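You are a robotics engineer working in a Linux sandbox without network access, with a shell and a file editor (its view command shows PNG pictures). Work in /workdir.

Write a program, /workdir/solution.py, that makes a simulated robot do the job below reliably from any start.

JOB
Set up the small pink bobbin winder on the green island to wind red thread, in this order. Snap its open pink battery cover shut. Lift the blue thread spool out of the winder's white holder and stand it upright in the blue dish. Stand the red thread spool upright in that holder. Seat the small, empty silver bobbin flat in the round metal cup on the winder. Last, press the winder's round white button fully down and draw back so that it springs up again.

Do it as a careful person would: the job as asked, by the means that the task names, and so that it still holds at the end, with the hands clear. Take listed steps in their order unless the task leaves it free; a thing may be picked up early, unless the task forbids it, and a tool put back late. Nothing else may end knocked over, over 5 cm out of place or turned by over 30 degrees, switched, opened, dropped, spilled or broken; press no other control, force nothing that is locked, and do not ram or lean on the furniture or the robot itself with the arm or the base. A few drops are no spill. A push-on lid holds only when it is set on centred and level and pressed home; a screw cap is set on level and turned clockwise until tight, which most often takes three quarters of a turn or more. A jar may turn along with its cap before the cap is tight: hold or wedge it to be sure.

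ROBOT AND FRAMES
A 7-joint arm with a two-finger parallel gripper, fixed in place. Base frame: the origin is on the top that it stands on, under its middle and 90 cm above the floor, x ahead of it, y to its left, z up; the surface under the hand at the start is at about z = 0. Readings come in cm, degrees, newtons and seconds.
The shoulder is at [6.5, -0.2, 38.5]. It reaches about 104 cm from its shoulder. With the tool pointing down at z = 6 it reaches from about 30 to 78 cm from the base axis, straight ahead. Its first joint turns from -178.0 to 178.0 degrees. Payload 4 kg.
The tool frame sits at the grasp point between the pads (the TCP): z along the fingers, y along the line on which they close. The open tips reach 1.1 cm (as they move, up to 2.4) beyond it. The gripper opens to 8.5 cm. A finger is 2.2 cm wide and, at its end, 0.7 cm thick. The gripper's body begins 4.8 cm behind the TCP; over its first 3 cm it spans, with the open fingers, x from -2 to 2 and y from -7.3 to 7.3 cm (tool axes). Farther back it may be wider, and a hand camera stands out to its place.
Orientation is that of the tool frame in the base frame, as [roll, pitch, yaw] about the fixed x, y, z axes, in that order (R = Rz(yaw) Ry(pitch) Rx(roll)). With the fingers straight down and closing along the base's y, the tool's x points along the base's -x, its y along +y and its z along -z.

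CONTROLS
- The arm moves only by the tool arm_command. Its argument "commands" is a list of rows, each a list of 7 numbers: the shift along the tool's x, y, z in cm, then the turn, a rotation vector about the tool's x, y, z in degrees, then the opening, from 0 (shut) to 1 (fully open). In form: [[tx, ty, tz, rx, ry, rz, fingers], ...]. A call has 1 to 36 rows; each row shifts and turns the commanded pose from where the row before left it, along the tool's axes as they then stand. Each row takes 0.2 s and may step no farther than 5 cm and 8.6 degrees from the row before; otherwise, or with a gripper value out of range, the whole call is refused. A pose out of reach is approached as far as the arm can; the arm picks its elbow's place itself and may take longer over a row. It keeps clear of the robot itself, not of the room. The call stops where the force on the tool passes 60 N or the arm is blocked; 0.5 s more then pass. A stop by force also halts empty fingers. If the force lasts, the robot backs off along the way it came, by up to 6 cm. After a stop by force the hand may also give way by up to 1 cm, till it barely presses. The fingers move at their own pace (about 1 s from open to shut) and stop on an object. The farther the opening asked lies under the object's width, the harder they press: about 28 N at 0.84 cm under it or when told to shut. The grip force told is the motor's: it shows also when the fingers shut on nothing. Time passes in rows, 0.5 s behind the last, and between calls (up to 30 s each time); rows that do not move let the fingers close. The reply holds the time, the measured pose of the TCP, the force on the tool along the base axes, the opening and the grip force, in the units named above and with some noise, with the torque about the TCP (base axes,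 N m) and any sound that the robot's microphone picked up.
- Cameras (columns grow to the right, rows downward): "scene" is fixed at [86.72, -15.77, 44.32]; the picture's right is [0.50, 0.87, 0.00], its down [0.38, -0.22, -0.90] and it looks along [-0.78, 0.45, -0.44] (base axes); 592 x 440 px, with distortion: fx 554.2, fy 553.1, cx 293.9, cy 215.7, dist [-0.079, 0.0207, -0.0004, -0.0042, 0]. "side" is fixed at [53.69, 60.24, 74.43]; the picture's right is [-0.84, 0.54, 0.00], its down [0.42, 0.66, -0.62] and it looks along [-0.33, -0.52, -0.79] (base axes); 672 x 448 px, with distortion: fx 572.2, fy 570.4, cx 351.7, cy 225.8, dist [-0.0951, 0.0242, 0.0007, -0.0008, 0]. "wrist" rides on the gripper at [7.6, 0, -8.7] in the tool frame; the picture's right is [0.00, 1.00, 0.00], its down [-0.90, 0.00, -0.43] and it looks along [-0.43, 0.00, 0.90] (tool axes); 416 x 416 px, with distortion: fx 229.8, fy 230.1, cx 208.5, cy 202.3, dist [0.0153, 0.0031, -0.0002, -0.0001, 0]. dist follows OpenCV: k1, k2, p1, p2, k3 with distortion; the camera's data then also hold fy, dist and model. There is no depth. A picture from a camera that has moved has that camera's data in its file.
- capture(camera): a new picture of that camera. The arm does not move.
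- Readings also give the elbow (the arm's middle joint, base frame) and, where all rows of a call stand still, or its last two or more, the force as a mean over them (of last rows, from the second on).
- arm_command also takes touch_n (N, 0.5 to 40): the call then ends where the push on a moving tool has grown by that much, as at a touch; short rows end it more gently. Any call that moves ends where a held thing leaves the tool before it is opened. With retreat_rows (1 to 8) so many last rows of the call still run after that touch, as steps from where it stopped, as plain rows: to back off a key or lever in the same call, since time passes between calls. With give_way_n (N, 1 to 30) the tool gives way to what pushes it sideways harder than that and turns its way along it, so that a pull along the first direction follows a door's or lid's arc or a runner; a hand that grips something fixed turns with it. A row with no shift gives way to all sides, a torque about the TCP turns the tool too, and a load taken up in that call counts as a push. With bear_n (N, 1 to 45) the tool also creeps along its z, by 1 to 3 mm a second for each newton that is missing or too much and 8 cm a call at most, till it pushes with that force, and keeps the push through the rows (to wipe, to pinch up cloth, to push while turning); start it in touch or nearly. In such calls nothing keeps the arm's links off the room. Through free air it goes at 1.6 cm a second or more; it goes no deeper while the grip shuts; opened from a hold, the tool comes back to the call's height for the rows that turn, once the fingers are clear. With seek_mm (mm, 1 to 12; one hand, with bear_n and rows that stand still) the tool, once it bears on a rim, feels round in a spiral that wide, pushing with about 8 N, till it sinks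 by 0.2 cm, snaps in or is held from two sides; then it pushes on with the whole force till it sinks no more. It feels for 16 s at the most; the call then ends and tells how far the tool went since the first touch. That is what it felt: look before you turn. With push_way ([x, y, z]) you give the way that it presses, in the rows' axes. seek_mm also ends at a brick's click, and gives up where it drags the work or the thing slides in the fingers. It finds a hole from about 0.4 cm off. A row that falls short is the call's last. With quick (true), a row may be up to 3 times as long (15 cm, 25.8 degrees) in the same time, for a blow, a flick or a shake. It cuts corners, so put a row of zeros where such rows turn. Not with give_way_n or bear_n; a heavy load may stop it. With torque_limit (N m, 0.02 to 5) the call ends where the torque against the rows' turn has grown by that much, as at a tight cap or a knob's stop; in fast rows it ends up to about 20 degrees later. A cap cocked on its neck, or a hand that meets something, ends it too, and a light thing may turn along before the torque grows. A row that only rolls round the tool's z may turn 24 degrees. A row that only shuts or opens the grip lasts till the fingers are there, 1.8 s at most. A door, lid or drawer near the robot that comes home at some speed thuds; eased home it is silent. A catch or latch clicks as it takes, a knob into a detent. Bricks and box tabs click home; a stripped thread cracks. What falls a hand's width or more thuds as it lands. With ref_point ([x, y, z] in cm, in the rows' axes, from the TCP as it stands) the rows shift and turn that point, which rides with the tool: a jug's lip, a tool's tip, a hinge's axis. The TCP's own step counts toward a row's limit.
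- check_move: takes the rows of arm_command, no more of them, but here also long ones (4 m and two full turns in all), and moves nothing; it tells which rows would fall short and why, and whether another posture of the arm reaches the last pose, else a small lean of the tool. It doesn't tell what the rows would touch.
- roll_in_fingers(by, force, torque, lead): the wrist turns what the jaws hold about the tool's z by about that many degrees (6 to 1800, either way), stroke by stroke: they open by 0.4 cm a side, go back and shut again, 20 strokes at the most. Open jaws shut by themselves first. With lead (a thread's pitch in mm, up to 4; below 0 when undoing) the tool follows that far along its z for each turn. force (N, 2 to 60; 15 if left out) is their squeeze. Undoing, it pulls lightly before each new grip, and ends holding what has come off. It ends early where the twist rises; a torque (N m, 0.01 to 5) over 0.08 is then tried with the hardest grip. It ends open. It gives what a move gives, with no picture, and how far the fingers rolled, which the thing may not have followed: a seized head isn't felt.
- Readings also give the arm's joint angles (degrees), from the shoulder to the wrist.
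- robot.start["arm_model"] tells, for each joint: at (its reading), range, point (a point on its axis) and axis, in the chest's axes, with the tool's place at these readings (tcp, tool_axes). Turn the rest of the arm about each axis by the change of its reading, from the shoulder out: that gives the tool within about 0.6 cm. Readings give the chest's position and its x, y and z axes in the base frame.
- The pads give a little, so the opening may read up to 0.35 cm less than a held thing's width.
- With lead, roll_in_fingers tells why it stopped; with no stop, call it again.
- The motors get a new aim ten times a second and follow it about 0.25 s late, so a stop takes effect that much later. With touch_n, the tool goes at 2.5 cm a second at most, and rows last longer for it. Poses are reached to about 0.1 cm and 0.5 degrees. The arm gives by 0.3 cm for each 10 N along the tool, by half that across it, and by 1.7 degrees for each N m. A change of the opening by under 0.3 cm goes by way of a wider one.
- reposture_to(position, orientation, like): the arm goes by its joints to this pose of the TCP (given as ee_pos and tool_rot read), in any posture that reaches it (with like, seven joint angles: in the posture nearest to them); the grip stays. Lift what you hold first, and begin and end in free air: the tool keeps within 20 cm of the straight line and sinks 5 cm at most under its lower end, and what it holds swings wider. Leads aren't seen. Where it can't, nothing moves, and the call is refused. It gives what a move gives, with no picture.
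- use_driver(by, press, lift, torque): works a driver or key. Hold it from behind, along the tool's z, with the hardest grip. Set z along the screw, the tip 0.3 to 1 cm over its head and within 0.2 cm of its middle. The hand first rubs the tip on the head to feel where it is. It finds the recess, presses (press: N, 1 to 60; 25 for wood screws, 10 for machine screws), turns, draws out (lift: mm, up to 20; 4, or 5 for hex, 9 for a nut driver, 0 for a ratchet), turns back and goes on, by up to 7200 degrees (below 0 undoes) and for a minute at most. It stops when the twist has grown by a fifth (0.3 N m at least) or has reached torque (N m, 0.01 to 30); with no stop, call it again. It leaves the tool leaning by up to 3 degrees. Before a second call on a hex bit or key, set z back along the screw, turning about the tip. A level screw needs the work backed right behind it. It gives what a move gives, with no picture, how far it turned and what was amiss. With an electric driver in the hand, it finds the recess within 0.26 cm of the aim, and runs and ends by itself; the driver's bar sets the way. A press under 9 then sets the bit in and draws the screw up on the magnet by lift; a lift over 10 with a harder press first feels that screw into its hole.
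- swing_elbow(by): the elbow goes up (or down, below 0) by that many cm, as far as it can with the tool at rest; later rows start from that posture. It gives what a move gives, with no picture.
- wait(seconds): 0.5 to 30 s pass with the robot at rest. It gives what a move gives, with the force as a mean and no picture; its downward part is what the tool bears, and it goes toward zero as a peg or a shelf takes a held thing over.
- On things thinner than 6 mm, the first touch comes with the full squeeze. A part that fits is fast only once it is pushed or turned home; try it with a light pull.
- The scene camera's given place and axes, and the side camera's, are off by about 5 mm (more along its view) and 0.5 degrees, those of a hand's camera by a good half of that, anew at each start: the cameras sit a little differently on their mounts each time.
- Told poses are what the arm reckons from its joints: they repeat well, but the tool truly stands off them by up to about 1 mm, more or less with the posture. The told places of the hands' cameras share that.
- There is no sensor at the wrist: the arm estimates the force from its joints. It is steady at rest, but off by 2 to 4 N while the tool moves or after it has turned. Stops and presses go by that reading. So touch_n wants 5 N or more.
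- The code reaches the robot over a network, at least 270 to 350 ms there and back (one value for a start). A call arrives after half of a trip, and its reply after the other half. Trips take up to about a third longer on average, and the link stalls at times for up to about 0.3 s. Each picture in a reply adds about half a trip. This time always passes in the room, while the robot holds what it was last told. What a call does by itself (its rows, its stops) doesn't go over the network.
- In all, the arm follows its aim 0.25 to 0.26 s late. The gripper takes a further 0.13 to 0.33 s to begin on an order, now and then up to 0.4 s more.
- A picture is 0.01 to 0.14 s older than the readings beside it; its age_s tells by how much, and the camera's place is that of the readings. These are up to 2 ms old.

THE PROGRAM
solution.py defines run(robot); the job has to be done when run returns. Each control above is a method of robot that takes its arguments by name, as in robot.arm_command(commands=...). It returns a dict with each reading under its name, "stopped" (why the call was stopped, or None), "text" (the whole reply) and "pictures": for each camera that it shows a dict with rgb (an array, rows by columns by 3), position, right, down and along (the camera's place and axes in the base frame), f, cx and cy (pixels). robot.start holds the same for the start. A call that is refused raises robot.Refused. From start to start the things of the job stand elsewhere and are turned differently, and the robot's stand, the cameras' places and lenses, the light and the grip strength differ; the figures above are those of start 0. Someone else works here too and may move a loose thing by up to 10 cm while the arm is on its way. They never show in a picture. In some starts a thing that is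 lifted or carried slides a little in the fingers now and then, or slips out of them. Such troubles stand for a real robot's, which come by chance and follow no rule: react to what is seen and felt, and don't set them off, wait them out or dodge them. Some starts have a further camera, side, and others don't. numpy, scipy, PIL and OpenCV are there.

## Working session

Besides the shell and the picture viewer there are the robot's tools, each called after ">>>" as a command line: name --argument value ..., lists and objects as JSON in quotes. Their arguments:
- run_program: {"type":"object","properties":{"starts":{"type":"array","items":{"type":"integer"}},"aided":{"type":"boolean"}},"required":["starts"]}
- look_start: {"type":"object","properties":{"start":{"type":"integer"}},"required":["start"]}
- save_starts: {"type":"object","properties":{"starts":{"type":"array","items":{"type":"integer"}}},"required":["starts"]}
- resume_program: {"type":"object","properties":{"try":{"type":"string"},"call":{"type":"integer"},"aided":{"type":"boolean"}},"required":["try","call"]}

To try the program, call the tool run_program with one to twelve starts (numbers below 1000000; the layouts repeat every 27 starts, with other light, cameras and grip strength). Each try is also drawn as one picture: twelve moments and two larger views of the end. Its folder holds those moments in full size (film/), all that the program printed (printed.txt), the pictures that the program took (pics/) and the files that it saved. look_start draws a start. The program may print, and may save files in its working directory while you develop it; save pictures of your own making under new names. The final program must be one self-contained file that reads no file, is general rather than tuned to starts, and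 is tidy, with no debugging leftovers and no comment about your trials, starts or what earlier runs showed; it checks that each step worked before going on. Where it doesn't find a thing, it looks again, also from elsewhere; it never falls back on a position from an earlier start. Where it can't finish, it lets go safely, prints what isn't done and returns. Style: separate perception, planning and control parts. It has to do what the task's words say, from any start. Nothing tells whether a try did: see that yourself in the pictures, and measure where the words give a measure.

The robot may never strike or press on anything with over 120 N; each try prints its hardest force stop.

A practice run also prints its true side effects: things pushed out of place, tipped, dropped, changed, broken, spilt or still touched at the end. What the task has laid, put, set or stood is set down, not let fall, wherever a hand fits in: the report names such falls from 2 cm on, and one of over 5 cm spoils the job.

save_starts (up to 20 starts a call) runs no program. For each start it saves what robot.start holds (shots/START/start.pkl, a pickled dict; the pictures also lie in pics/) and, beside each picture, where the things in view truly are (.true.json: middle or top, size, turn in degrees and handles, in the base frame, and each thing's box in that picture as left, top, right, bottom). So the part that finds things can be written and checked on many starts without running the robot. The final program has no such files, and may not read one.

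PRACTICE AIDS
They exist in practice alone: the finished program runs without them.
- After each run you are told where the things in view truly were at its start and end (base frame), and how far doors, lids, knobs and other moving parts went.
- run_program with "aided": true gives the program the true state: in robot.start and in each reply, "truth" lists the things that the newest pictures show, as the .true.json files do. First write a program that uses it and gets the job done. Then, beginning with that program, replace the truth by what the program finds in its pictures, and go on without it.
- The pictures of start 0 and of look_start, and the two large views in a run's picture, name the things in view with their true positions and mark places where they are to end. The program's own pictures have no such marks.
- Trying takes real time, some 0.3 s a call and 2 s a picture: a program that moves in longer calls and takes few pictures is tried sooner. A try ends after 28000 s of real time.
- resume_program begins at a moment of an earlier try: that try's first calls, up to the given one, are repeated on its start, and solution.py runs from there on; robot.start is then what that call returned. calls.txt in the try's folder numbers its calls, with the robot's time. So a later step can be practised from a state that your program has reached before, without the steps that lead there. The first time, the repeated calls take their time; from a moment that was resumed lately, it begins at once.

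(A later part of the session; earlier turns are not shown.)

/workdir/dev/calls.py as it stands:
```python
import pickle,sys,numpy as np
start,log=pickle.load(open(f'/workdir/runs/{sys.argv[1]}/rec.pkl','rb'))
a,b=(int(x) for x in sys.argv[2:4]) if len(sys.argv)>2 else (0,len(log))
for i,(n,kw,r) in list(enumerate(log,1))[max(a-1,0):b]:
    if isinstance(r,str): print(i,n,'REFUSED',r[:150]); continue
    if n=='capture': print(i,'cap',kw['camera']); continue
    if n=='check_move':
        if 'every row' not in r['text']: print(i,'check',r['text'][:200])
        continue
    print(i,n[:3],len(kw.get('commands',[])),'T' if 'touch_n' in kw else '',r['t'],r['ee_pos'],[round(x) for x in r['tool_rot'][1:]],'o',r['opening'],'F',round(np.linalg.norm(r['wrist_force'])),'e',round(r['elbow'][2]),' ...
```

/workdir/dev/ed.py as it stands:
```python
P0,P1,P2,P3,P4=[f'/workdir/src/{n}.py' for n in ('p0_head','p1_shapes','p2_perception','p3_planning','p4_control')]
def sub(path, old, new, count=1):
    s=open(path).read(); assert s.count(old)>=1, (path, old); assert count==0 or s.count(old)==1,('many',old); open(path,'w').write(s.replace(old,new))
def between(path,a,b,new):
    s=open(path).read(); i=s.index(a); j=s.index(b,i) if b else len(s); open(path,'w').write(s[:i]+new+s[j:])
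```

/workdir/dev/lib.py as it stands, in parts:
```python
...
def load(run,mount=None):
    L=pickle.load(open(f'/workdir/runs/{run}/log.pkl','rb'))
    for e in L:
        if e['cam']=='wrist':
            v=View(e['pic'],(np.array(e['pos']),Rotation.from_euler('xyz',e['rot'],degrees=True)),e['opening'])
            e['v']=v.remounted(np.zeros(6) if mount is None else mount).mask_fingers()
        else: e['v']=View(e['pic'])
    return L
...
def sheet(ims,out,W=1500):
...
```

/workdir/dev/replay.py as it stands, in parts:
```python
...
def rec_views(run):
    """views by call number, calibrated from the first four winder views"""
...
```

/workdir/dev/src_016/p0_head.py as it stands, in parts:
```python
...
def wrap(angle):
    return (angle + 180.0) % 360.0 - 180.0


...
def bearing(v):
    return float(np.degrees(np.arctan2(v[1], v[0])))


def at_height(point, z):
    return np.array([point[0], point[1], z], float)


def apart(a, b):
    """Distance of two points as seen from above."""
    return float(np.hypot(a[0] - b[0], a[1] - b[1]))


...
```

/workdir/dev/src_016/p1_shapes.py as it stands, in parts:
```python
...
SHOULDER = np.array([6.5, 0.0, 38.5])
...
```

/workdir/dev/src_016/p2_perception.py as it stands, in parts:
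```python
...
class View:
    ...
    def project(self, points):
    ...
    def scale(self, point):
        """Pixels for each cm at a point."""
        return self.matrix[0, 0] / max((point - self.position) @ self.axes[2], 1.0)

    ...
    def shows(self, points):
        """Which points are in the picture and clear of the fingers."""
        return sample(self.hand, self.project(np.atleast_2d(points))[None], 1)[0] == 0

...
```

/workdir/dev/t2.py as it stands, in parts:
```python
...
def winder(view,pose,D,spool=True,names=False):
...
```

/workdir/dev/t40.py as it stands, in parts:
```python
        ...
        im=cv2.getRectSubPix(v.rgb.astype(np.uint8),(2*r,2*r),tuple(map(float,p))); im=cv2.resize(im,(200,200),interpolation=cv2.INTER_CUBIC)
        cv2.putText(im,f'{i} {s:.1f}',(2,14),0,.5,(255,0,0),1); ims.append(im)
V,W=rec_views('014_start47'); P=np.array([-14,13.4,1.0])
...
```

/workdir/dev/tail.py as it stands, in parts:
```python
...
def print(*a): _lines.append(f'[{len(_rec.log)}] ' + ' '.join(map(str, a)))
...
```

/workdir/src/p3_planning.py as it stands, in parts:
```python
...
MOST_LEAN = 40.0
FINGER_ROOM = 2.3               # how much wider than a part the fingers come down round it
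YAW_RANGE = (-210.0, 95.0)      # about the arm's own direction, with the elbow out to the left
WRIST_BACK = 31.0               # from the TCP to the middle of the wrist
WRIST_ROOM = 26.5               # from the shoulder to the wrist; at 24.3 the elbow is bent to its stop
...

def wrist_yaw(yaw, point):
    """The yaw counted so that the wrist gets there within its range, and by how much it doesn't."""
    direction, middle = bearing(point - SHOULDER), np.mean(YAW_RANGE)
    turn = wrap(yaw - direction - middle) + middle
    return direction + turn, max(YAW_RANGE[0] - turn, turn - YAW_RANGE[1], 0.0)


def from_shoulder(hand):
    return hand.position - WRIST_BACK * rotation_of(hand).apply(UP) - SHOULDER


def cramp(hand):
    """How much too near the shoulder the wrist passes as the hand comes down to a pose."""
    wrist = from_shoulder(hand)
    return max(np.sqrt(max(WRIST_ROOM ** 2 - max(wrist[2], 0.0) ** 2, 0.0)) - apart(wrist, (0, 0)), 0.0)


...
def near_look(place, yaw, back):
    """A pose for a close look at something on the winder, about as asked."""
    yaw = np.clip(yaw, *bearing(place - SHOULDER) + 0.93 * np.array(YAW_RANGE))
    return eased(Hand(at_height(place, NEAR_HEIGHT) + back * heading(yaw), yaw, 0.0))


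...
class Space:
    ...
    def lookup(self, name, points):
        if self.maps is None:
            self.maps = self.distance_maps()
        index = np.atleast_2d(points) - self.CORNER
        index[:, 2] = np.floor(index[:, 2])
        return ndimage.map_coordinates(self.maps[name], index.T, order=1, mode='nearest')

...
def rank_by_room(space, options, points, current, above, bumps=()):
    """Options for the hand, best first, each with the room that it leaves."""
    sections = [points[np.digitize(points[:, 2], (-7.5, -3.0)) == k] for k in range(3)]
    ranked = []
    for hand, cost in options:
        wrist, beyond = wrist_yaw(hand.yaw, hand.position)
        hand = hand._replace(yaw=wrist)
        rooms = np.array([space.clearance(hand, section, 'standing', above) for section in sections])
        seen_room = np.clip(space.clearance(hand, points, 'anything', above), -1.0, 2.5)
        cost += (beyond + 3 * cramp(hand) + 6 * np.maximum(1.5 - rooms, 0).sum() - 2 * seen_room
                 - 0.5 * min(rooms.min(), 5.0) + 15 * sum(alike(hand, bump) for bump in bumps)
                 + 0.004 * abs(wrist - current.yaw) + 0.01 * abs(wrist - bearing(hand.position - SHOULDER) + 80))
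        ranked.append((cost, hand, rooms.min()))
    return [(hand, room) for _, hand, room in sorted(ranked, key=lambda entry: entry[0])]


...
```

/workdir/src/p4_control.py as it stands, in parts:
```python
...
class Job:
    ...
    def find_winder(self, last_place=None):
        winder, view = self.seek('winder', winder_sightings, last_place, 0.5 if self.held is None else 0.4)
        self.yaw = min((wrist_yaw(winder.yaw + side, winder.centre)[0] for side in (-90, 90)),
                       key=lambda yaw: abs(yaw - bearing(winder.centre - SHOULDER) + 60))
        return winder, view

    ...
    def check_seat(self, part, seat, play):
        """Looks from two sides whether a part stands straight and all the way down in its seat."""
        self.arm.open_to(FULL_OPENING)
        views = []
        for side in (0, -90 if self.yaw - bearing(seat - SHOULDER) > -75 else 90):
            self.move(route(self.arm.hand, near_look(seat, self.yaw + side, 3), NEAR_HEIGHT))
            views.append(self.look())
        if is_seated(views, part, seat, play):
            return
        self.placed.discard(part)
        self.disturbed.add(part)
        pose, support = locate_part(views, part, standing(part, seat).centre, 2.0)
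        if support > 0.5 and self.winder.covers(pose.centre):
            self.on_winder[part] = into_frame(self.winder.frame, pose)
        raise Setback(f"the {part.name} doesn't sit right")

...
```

>>> run_program --starts '[57,59,60,67]' --aided true

```text
start 57: the program ran to its end; ended at 186 s after 73 calls; force stops 0; side effects: none; picture: runs/017_start57/film.png
truly, at the start (base frame, cm): winder battery cover middle [40.0, 1.0, 7.2], turned to 90.0 degrees (shut 0.0, open 90.0); thread spool middle [36.5, -0.5, 6.1], turned 0.0 degrees; button dish middle [34.2, 20.2, 1.8], turned 100.0 degrees; thread spool middle [40.8, -14.7, 2.5], turned -26.0 degrees; winder spool holder top [36.5, -0.5, 3.6], turned 90.0 degrees; empty bobbin middle [52.6, 8.8, 0.6], turned 82.0 degrees; inside of the winder spindle top [36.5, 8.5, 4.1], turned 90.0 degrees; winder button middle [40.7, 8.8, 3.9], slid to -0.0 (shut 0.0, open 0.3); winder spindle middle [36.5, 8.5, 4.1], turned to 0.0 degrees (shut 0.0, open 360.0); bobbin winder middle [38.3, 4.0, 3.0], turned 90.0 degrees; rechargeable battery middle [40.9, 1.1, 4.3], turned 90.0 degrees
truly, at the end (base frame, cm): winder battery cover middle [40.0, 1.0, 7.2], turned to 90.0 degrees (shut 0.0, open 90.0); thread spool middle [36.5, -0.5, 6.1], turned 0.0 degrees; button dish middle [34.2, 20.2, 1.8], turned 100.0 degrees; thread spool middle [40.8, -14.7, 2.5], turned -26.0 degrees; winder spool holder top [36.5, -0.5, 3.6], turned 90.0 degrees; empty bobbin middle [45.5, 18.6, 0.6], turned -7.0 degrees; inside of the winder spindle top [36.5, 8.5, 4.1], turned 90.0 degrees; winder button middle [40.7, 8.8, 3.9], slid to -0.0 (shut 0.0, open 0.3); rechargeable battery middle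 [40.9, 1.1, 4.3], turned 90.0 degrees; winder spindle middle [36.5, 8.5, 4.1], turned to 0.0 degrees (shut 0.0, open 360.0); winder battery bay spring middle [40.9, -1.6, 4.3], slid to 0.17 (shut 0.0, open 0.3); bobbin winder middle [38.3, 4.0, 3.0], turned 90.0 degrees; heat press switch middle [68.7, 3.9, 15.9], turned to -0.0 degrees (shut 0.0, open 50.0); heat press dial middle [68.7, 9.1, 5.5], turned to 0.0 degrees (shut 0.0, open 180.0); heat press cord middle [62.1, -19.5, 2.5]; coat button middle [25.3, -15.0, 0.2], turned 0.0 degrees
truly, parts that move: winder battery cover turns from 0 (shut) to 90 (open) degrees: 90 at the start, 90 to 90 on the way, 90 at the end; winder button slides from 0 (shut) to 3 (open) mm: -0 at the start, -0 to -0 on the way, -0 at the end; winder spindle turns from 0 (shut) to 360 (open) degrees: 0 at the start, 0 to 0 on the way, 0 at the end; heat press switch turns from 0 (shut) to 50 (open) degrees: -0 at the start, -0 to -0 on the way, -0 at the end; heat press dial turns from 0 (shut) to 180 (open) degrees: 0 at the start, 0 to 0 on the way, 0 at the end; winder battery bay spring slides from 0 (shut) to 3 (open) mm: 1.7 at the start, 1.7 to 1.7 on the way, 1.7 at the end; heat press lid turns from 0 (shut) to 58 (open) degrees: 57.7 at the start, 57.7 to 57.7 on the way, 57.7 at the end

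start 59: the program ran to its end; ended at 396 s after 186 calls; force stops 0; side effects: spool red tipped; spool red was dropped, not set down; picture: runs/017_start59/film.png
truly, at the start (base frame, cm): winder battery cover middle [35.2, -28.0, 7.2], turned to 90.0 degrees (shut 0.0, open 90.0); thread spool middle [31.7, -26.6, 6.1], turned -45.0 degrees; button dish middle [52.5, -16.0, 1.8], turned -150.0 degrees; thread spool middle [22.7, -23.4, 2.5], turned -145.0 degrees; winder spool holder top [31.7, -26.6, 3.6], turned 45.0 degrees; empty bobbin middle [44.1, 4.6, 0.6], turned -37.0 degrees; inside of the winder spindle top [38.1, -20.2, 4.1], turned 45.0 degrees; winder button middle [41.2, -23.0, 3.9], slid to -0.0 (shut 0.0, open 0.3)
truly, at the end (base frame, cm): winder battery cover middle [35.2, -28.0, 7.2], turned to 90.0 degrees (shut 0.0, open 90.0); thread spool middle [31.7, -26.6, 6.1], turned -45.0 degrees; button dish middle [52.5, -16.0, 1.8], turned -150.0 degrees; thread spool middle [21.7, -25.9, 1.4], turned -67.0 degrees; winder spool holder top [31.7, -26.6, 3.6], turned 45.0 degrees; empty bobbin middle [38.7, -0.8, 0.9], turned 136.0 degrees; inside of the winder spindle top [38.1, -20.2, 4.1], turned 45.0 degrees; winder button middle [41.2, -23.0, 3.9], slid to -0.0 (shut 0.0, open 0.3); rechargeable battery middle [35.9, -28.6, 4.3], turned 45.0 degrees; coat button middle [13.5, -28.9, 0.2], turned -45.0 degrees; bobbin winder middle [36.1, -24.7, 3.0], turned 45.0 degrees; winder spindle middle [38.1, -20.2, 4.1], turned to 0.0 degrees (shut 0.0, open 360.0); heat press plug middle [30.9, -53.2, 12.7], turned 135.0 degrees; heat press cord middle [37.2, -50.6, 2.5]; heat press switch middle [58.4, -38.7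, 15.9], turned to -0.0 degrees (shut 0.0, open 50.0); heat press dial middle [62.1, -35.0, 5.5], turned to 0.0 degrees (shut 0.0, open 180.0)
truly, parts that move: winder battery cover turns from 0 (shut) to 90 (open) degrees: 90 at the start, 90 to 90 on the way, 90 at the end; winder button slides from 0 (shut) to 3 (open) mm: -0 at the start, -0 to -0 on the way, -0 at the end; winder spindle turns from 0 (shut) to 360 (open) degrees: 0 at the start, 0 to 0 on the way, 0 at the end; heat press switch turns from 0 (shut) to 50 (open) degrees: -0 at the start, -0 to -0 on the way, -0 at the end; heat press dial turns from 0 (shut) to 180 (open) degrees: 0 at the start, 0 to 0 on the way, 0 at the end; heat press lid turns from 0 (shut) to 58 (open) degrees: 57.7 at the start, 57.7 to 57.7 on the way, 57.7 at the end; winder battery bay spring slides from 0 (shut) to 3 (open) mm: 1.7 at the start, 1.7 to 1.7 on the way, 1.7 at the end

start 60: the program ran to its end; ended at 187 s after 86 calls; force stops 0; side effects: none; picture: runs/017_start60/film.png
truly, at the start (base frame, cm): winder battery cover middle [44.7, -3.3, 7.2], turned to 90.0 degrees (shut 0.0, open 90.0); thread spool middle [41.2, -4.8, 6.1], turned 0.0 degrees; button dish middle [52.8, 20.8, 1.8], turned -160.0 degrees; thread spool middle [23.8, -22.0, 2.5], turned 162.0 degrees; winder spool holder top [41.2, -4.8, 3.6], turned 90.0 degrees; empty bobbin middle [31.2, 12.9, 0.6], turned -65.0 degrees; inside of the winder spindle top [41.2, 4.2, 4.1], turned 90.0 degrees; winder button middle [45.4, 4.5, 3.9], slid to -0.0 (shut 0.0, open 0.3); heat press switch middle [68.6, 3.9, 15.9], turned to -0.0 degrees (shut 0.0, open 50.0); winder spindle middle [41.2, 4.2, 4.1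], turned to 0.0 degrees (shut 0.0, open 360.0); heat press dial middle [68.6, 9.1, 5.5], turned to 0.0 degrees (shut 0.0, open 180.0); rechargeable battery middle [45.6, -3.2, 4.3], turned 90.0 degrees; bobbin winder middle [43.0, -0.3, 3.0], turned 90.0 degrees; heat press middle [83.7, -3.5, 8.5], turned -180.0 degrees; heat press lid middle [89.0, -5.0, 28.5], turned to 57.7 degrees (shut 0.0, open 58.0); heat press plug middle [59.5, -25.8, 12.7], turned 180.0 degrees
truly, at the end (base frame, cm): winder battery cover middle [44.7, -3.3, 7.2], turned to 90.0 degrees (shut 0.0, open 90.0); thread spool middle [41.2, -4.8, 6.1], turned 0.0 degrees; button dish middle [52.8, 20.8, 1.8], turned -160.0 degrees; thread spool middle [23.8, -22.0, 2.5], turned 162.0 degrees; winder spool holder top [41.2, -4.8, 3.6], turned 90.0 degrees; empty bobbin middle [31.0, 10.6, 0.6], turned -91.0 degrees; inside of the winder spindle top [41.2, 4.2, 4.1], turned 90.0 degrees; winder button middle [45.4, 4.5, 3.9], slid to -0.0 (shut 0.0, open 0.3); coat button middle [30.0, -19.3, 0.2], turned 0.0 degrees; rechargeable battery middle [45.6, -3.2, 4.3], turned 90.0 degrees; heat press plug middle [59.5, -25.8, 12.7], turned 180.0 degrees; bobbin winder middle [43.0, -0.3, 3.0], turned 90.0 degrees; winder spindle middle [41.2, 4.2, 4.1], turned to 0.0 degrees (shut 0.0, open 360.0)
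truly, parts that move: winder battery cover turns from 0 (shut) to 90 (open) degrees: 90 at the start, 90 to 90 on the way, 90 at the end; winder button slides from 0 (shut) to 3 (open) mm: -0 at the start, -0 to -0 on the way, -0 at the end; heat press switch turns from 0 (shut) to 50 (open) degrees: -0 at the start, -0 to -0 on the way, -0 at the end; winder spindle turns from 0 (shut) to 360 (open) degrees: 0 at the start, 0 to 0 on the way, 0 at the end; heat press dial turns from 0 (shut) to 180 (open) degrees: 0 at the start, 0 to 0 on the way, 0 at the end; heat press lid turns from 0 (shut) to 58 (open) degrees: 57.7 at the start, 57.7 to 57.7 on the way, 57.7 at the end; winder battery bay spring slides from 0 (shut) to 3 (open) mm: 1.7 at the start, 1.7 to 1.7 on the way, 1.7 at the end

start 67: the program ran to its end; ended at 422 s after 197 calls; force stops 0; side effects: spool red tipped; spool red on the floor; spool red was dropped, not set down; picture: runs/017_start67/film.png
truly, at the start (base frame, cm): winder battery cover middle [49.6, 1.0, 7.2], turned to 90.0 degrees (shut 0.0, open 90.0); thread spool middle [46.1, -0.5, 6.1], turned 0.0 degrees; button dish middle [49.9, 25.1, 1.8], turned 89.0 degrees; thread spool middle [37.2, -30.3, 2.5], turned 66.0 degrees; winder spool holder top [46.1, -0.5, 3.6], turned 90.0 degrees; empty bobbin middle [31.0, 21.5, 0.6], turned -136.0 degrees; inside of the winder spindle top [46.1, 8.5, 4.1], turned 90.0 degrees; winder button middle [50.3, 8.8, 3.9], slid to -0.0 (shut 0.0, open 0.3); winder spindle middle [46.1, 8.5, 4.1], turned to 0.0 degrees (shut 0.0, open 360.0); rechargeable battery middle [50.5, 1.1, 4.3], turned 90.0 degrees; bobbin winder middle [47.9, 4.0, 3.0], turned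 90.0 degrees; heat press switch middle [68.6, 3.9, 15.9], turned to -0.0 degrees (shut 0.0, open 50.0); heat press dial middle [68.6, 9.1, 5.5], turned to 0.0 degrees (shut 0.0, open 180.0); coat button middle [34.9, -15.0, 0.2], turned 0.0 degrees; heat press plug middle [59.5, -25.8, 12.7], turned 180.0 degrees; heat press cord middle [62.1, -19.5, 2.5]
truly, at the end (base frame, cm): winder battery cover middle [49.6, 1.0, 7.2], turned to 90.0 degrees (shut 0.0, open 90.0); thread spool middle [46.1, -0.5, 6.1], turned 0.0 degrees; button dish middle [49.9, 25.1, 1.8], turned 89.0 degrees; thread spool middle [28.6, -72.1, -88.6], turned 4.0 degrees; winder spool holder top [46.1, -0.5, 3.6], turned 90.0 degrees; empty bobbin middle [44.3, 22.2, 0.6], turned 20.0 degrees; inside of the winder spindle top [46.1, 8.5, 4.1], turned 90.0 degrees; winder button middle [50.3, 8.8, 3.9], slid to -0.0 (shut 0.0, open 0.3)
truly, parts that move: winder battery cover turns from 0 (shut) to 90 (open) degrees: 90 at the start, 90 to 90 on the way, 90 at the end; winder button slides from 0 (shut) to 3 (open) mm: -0 at the start, -0 to -0 on the way, -0 at the end; winder spindle turns from 0 (shut) to 360 (open) degrees: 0 at the start, 0 to 0 on the way, 0 at the end; heat press switch turns from 0 (shut) to 50 (open) degrees: -0 at the start, -0 to -0 on the way, -0 at the end; heat press dial turns from 0 (shut) to 180 (open) degrees: 0 at the start, 0 to 0 on the way, 0 at the end; heat press lid turns from 0 (shut) to 58 (open) degrees: 57.7 at the start, 57.7 to 57.7 on the way, 57.7 at the end; winder battery bay spring slides from 0 (shut) to 3 (open) mm: 1.7 at the start, 1.7 to 1.7 on the way, 1.7 at the end
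```

```bash
cd /workdir && for s in 57 59 60 67; do echo == $s; grep -E "DROP|NEAR|ERR|Error|Trace|File" runs/017_start$s/notes.txt | cut -c1-260; done
```

```text
== 57
[67] ERR the arm didn't get where it was sent (stopped in row 8: the arm was blocked (forearm on something outside); the commanded pose is now the measured one)
[72] ERR the arm didn't get where it was sent (stopped in row 10: the arm was blocked (hand on something outside); the commanded pose is now the measured one)
== 59
[61] DROP bobbin {'name': 'empty bobbin', 'centre': [50.6, -0.1, 0.6], 'size': [2.0, 2.0, 1.2], 'yaw': -26.0, 'tilt': 180, 'foot_top_z': [0.0, 1.2]}
[99] DROP bobbin {'name': 'empty bobbin', 'centre': [38.7, -0.8, 0.9], 'size': [2.0, 2.0, 1.2], 'yaw': 136.0, 'tilt': 90, 'foot_top_z': [-0.4, 2.3]}
[116] NEAR bobbin {'name': 'empty bobbin', 'centre': [38.7, -0.8, 0.9], 'size': [2.0, 2.0, 1.2], 'yaw': 136.0, 'tilt': 90, 'foot_top_z': [-0.4, 2.3]}
[119] NEAR bobbin {'name': 'empty bobbin', 'centre': [38.7, -0.8, 0.9], 'size': [2.0, 2.0, 1.2], 'yaw': 136.0, 'tilt': 90, 'foot_top_z': [-0.4, 2.3]}
[122] NEAR bobbin {'name': 'empty bobbin', 'centre': [38.7, -0.8, 0.9], 'size': [2.0, 2.0, 1.2], 'yaw': 136.0, 'tilt': 90, 'foot_top_z': [-0.4, 2.3]}
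[125] NEAR bobbin {'name': 'empty bobbin', 'centre': [38.7, -0.8, 0.9], 'size': [2.0, 2.0, 1.2], 'yaw': 136.0, 'tilt': 90, 'foot_top_z': [-0.4, 2.3]}
[157] DROP red spool {'name': 'thread spool', 'centre': [21.7, -25.9, 1.4], 'size': [2.9, 2.8, 5.0], 'yaw': -67.0, 'tilt': 90, 'foot_top_z': [-0.6, 3.3]}
[174] NEAR red spool {'name': 'thread spool', 'centre': [21.7, -25.9, 1.4], 'size': [2.9, 2.8, 5.0], 'yaw': -67.0, 'tilt': 90, 'foot_top_z': [-0.6, 3.3]}
[177] NEAR red spool {'name': 'thread spool', 'centre': [21.7, -25.9, 1.4], 'size': [2.9, 2.8, 5.0], 'yaw': -67.0, 'tilt': 90, 'foot_top_z': [-0.6, 3.3]}
[180] NEAR red spool {'name': 'thread spool', 'centre': [21.7, -25.9, 1.4], 'size': [2.9, 2.8, 5.0], 'yaw': -67.0, 'tilt': 90, 'foot_top_z': [-0.6, 3.3]}
[183] NEAR red spool {'name': 'thread spool', 'centre': [21.7, -25.9, 1.4], 'size': [2.9, 2.8, 5.0], 'yaw': -67.0, 'tilt': 90, 'foot_top_z': [-0.6, 3.3]}
[186] NEAR red spool {'name': 'thread spool', 'centre': [21.7, -25.9, 1.4], 'size': [2.9, 2.8, 5.0], 'yaw': -67.0, 'tilt': 90, 'foot_top_z': [-0.6, 3.3]}
== 60
[66] DROP bobbin {'name': 'empty bobbin', 'centre': [31.0, 10.6, 0.6], 'size': [2.0, 2.0, 1.2], 'yaw': -91.0, 'tilt': 0, 'foot_top_z': [0.0, 1.2]}
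[76] ERR the arm didn't get where it was sent (stopped in row 21: the arm was blocked (upper arm on something outside); the commanded pose is now the measured one)
[85] ERR the arm didn't get where it was sent (stopped in row 15: the arm was blocked (forearm on something outside); the commanded pose is now the measured one)
== 67
[65] DROP bobbin {'name': 'empty bobbin', 'centre': [44.3, 22.2, 0.6], 'size': [2.0, 2.0, 1.2], 'yaw': 20.0, 'tilt': 180, 'foot_top_z': [0.0, 1.2]}
[143] ERR the bobbin was not found
[188] DROP red spool {'name': 'thread spool', 'centre': [28.6, -72.1, -88.6], 'size': [2.9, 2.8, 5.0], 'yaw': 4.0, 'tilt': 90, 'foot_top_z': [-90.0, -87.2]}
```

```bash
cd /workdir && python3 dev/calls.py 017_start57 58 73; python3 dev/calls.py 017_start60 55 86 | grep -v cap; python3 - <<'E'
import pickle
for d,ks in (('017_start57',(67,72)),('017_start60',(76,85))):
    s,L=pickle.load(open(f'runs/{d}/rec.pkl','rb'))
    for k in ks: r=L[k-1][2]; print(d,k,r['joint angles'],r['elbow'],r['ee_pos'],r['tool_rot'],r['wrist_force'])
E
```

```text
58 arm 16 T 156.9 [52.74, 8.65, 16.93] [0, 165] o 4.41 F 1 e 48 j7 -147  
59 arm 9 T 160.5 [52.73, 8.65, 10.89] [0, 165] o 4.41 F 1 e 44 j7 -146  
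60 cap wrist
61 arm 13 T 165.6 [52.58, 8.63, 2.89] [0, 165] o 4.41 F 0 e 39 j7 -145  
62 cap wrist
63 arm 3  167.4 [52.58, 8.77, 2.91] [0, 165] o 4.41 F 1 e 39 j7 -145  
64 arm 1  169.4 [52.58, 8.77, 2.91] [0, 165] o 1.99 F 2 e 39 j7 -145  
65 arm 10  172.2 [52.54, 8.82, 12.43] [0, 165] o 1.99 F 2 e 46 j7 -146  
66 cap wrist
67 arm 8  175.8 [48.6, 8.28, 9.23] [-46, 165] o 1.99 F 2 e 43 j7 -166 stopped in row 8: the arm was blocked (forearm on  
68 arm 1  177.2 [48.6, 8.28, 9.22] [-46, 165] o 2.97 F 2 e 43 j7 -166  
69 arm 10  180.0 [48.49, 8.3, 14.54] [-46, 165] o 2.97 F 4 e 47 j7 -167  
70 cap scene
71 cap side
72 arm 14  183.7 [45.61, 7.67, 19.07] [-53, 158] o 2.97 F 2 e 51 j7 -175 stopped in row 10: the arm was blocked (hand on so 
73 arm 7  185.9 [45.99, 7.58, 20.0] [-53, 159] o 2.97 F 4 e 53 j7 -174  
55 arm 10  131.3 [31.17, 12.96, 12.59] [0, 120] o 2.04 F 2 e 74 j7 144  
57 swi 0  134.7 [31.19, 12.96, 12.57] [0, 120] o 2.04 F 1 e 61 j7 175  
58 arm 8  137.5 [33.09, 10.6, 9.62] [-38, 120] o 2.04 F 1 e 65 j7 175  
59 arm 14  141.7 [33.18, 10.61, 9.63] [-38, 120] o 5.07 F 1 e 65 j7 175  
60 arm 8  144.1 [33.19, 10.64, 17.43] [-9, 120] o 5.07 F 2 e 77 j7 135  
61 swi 0  148.6 [33.18, 10.64, 17.42] [-10, 120] o 5.07 F 1 e 64 j7 42  
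62 arm 4  150.2 [33.16, 10.62, 20.07] [0, 120] o 5.07 F 1 e 69 j7 35  
69 swi 0  156.2 [33.16, 10.65, 19.98] [0, 120] o 5.07 F 2 e 49 j7 15  
70 arm 10  159.1 [33.16, 10.58, 29.01] [0, 120] o 5.07 F 2 e 55 j7 20  
71 arm 1  160.9 [33.16, 10.58, 29.0] [0, 120] o 8.52 F 2 e 55 j7 20  
73 arm 7  163.4 [29.22, 16.41, 28.92] [0, 120] o 8.52 F 1 e 58 j7 9  
76 arm 23  170.0 [31.02, 11.78, 28.71] [1, 15] o 8.52 F 1 e 69 j7 -68 stopped in row 21: the arm was blocked (upper arm  
77 arm 7  172.2 [30.95, 11.86, 29.75] [1, 15] o 8.52 F 1 e 70 j7 -67  
81 swi 0  176.0 [31.0, 11.81, 29.73] [1, 15] o 8.52 F 2 e 49 j7 -102  
82 arm 17  180.2 [26.59, -20.0, 28.97] [0, 20] o 8.52 F 1 e 55 j7 -15  
85 arm 21  184.8 [24.76, -22.13, 28.7] [0, -48] o 8.52 F 2 e 63 j7 -66 stopped in row 15: the arm was blocked (forearm on 
86 arm 7  187.0 [24.88, -22.01, 29.64] [0, -48] o 8.52 F 1 e 63 j7 -65  
017_start57 67 [24.3, 83.6, 60.7, 59.2, -57.3, 113.6, -165.7] [44.51, 16.41, 42.58] [48.6, 8.28, 9.23] [-179.9, -46.0, 164.9] [0.0, -2.3, -0.6]
017_start57 72 [20.1, 71.8, 45.1, 60.4, -38.0, 117.5, -174.6] [43.91, 13.11, 51.2] [45.61, 7.67, 19.07] [-172.0, -53.4, 158.2] [-0.8, -2.0, -0.7]
017_start60 76 [-36.6, 43.8, -98.2, 123.7, 45.6, 71.3, -68.3] [28.29, -18.09, 69.29] [31.02, 11.78, 28.71] [-179.6, 0.6, 14.6] [-0.6, -0.6, -0.1]
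017_start60 85 [-106.6, 54.9, -104.7, 122.0, 52.5, 82.2, -66.0] [-4.99, -32.31, 63.19] [24.76, -22.13, 28.7] [-179.5, 0.2, -48.4] [-1.4, -0.7, -0.4]
```

View /workdir/runs/017_start60/film.png

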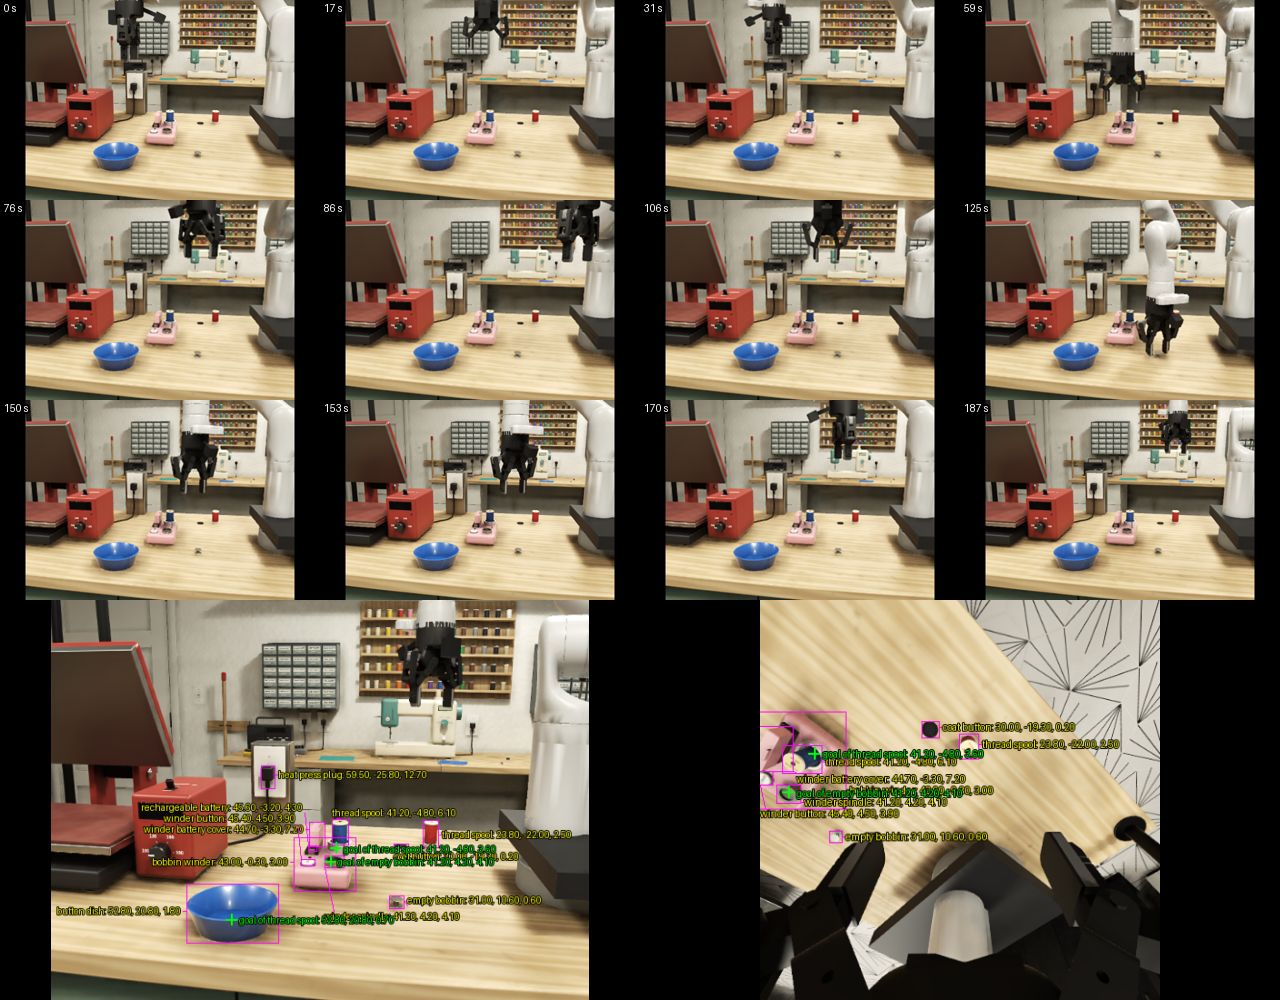

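```bash
cd /workdir && python3 - <<'E'
import pickle,glob,numpy as np
R=[]
for d in sorted(glob.glob('runs/01[456]_start*')):
    if d.endswith('47') or d.endswith('35'): continue
    s,L=pickle.load(open(d+'/rec.pkl','rb')); k=next(i for i,c in enumerate(L) if c[0]=='reposture_to')
    for n,_,r in L[k:]:
        if isinstance(r,dict) and 'joint angles' in r and n!='check_move' and abs(r['tool_rot'][1])<3:
            p=r['ee_pos']; dr=np.degrees(np.arctan2(p[1],p[0]-6.5)); j7=r['joint angles'][6]
            R.append((np.hypot(p[0]-6.5,p[1]),p[2],r['elbow'][2],(j7-(r['tool_rot'][2]-dr)+180)%360-180,j7))
R=np.array(R)
for z0,z1 in ((0,12),(12,20),(20,35)):
  for a,b in ((15,28),(28,36),(36,48),(48,80)):
    m=(R[:,0]>=a)&(R[:,0]<b)&(R[:,1]>=z0)&(R[:,1]<z1)
    if m.any(): print(z0,a,m.sum(),'offset',np.percentile(R[m,3],[0,10,50,90,100]).round(),'elbow',np.percentile(R[m,2],[0,50,100]).round())
m=R[:,4]>160; print(np.column_stack([R[m],R[m,4]-R[m,3]]).round()[::3])
E
```

```text
0 15 37 offset [89. 89. 91. 94. 95.] elbow [22. 38. 47.]
0 28 108 offset [76. 77. 80. 86. 88.] elbow [34. 42. 54.]
0 36 258 offset [60. 61. 70. 75. 77.] elbow [37. 44. 55.]
0 48 49 offset [21. 23. 55. 58. 60.] elbow [36. 42. 49.]
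12 15 33 offset [ 84.  86.  90.  94. 104.] elbow [33. 46. 56.]
12 28 143 offset [71. 74. 78. 84. 89.] elbow [42. 48. 60.]
12 36 356 offset [56. 60. 67. 73. 76.] elbow [41. 49. 58.]
12 48 35 offset [20. 22. 54. 57. 58.] elbow [42. 46. 53.]
20 15 102 offset [ 55.  64.  84.  98. 108.] elbow [46. 56. 71.]
20 28 214 offset [49. 60. 73. 86. 94.] elbow [46. 57. 72.]
20 36 314 offset [43. 52. 62. 71. 79.] elbow [46. 57. 68.]
20 48 156 offset [ 3. 23. 45. 54. 60.] elbow [46. 55. 64.]
[[ 35.  29.  51.  76. 166.  89.]
 [ 29.  29.  57.  78. 172.  94.]
 [ 26.  29.  53.  88. 175.  88.]]
```

```bash
cd /workdir && PYTHONPATH=dev python3 - <<'E'
from ed import *
sub(P3,"YAW_RANGE = (-210.0, 95.0)      # about the arm's own direction, with the elbow out to the left\n","YAW_SWING = 150.0               # to either side of the middle of the wrist's range\n")
between(P3,"def wrist_yaw(","def from_shoulder",'''def middle_yaw(point):
    """The yaw at which the last joint is in the middle of its range, with the elbow out to the left."""
    return bearing(point - SHOULDER) - float(np.clip(128 - 1.45 * apart(point, SHOULDER), 20, 100))


def wrist_yaw(yaw, point):
    """The yaw counted so that the wrist gets there within its range, and by how much it doesn't."""
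    turn = wrap(yaw - middle_yaw(point))
    return middle_yaw(point) + turn, max(abs(turn) - YAW_SWING, 0.0)


''')
sub(P3,"    yaw = np.clip(yaw, *bearing(place - SHOULDER) + 0.93 * np.array(YAW_RANGE))\n","    yaw = middle_yaw(place) + np.clip(yaw - middle_yaw(place), 10 - YAW_SWING, YAW_SWING - 10)\n")
sub(P3,"""        cost += (beyond + 3 * cramp(hand)""","""        wrist_room = space.lookup('standing', at_height(SHOULDER + from_shoulder(hand), 20.0))[0]
        cost += (beyond + 3 * cramp(hand)""")
sub(P3,"""                 + 0.004 * abs(wrist - current.yaw) + 0.01 * abs(wrist - bearing(hand.position - SHOULDER) + 80))""",
"""                 + np.clip(7 - wrist_room, 0, 8) * abs(hand.lean) / MOST_LEAN
                 + 0.004 * abs(wrist - current.yaw) + 0.01 * abs(wrist - middle_yaw(hand.position)))""")
sub(P4,"key=lambda yaw: abs(yaw - bearing(winder.centre - SHOULDER) + 60))","key=lambda yaw: abs(yaw - middle_yaw(winder.centre)))")
sub(P4,"-90 if self.yaw - bearing(seat - SHOULDER) > -75 else 90","-90 if self.yaw > middle_yaw(seat) else 90")
E
grep -n YAW_RANGE src/*; cd dev; cat > t41.py <<'E'
from replay import *
V,W=rec_views('017_start59'); ims=[]
for P,a,b,R in ((np.array([38.7,-.8,.95]),96,126,2.5),(np.array([21.7,-25.9,1.4]),160,190,4.5)):
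  for i,v in V.items():
    if a<=i<=b and v.shows(P).all():
        p=v.project(P); s=v.scale(P); r=int(R*s)
        im=cv2.getRectSubPix(v.rgb.astype(np.uint8),(2*r,2*r),tuple(map(float,p))); im=cv2.resize(im,(230,230),interpolation=cv2.INTER_CUBIC)
        cv2.putText(im,f'{i} {s:.1f}',(2,14),0,.5,(255,0,0),1); ims.append(im)
sheet(ims,'a.png',1630)
E
python3 t41.py
```

```text
(no output)
```

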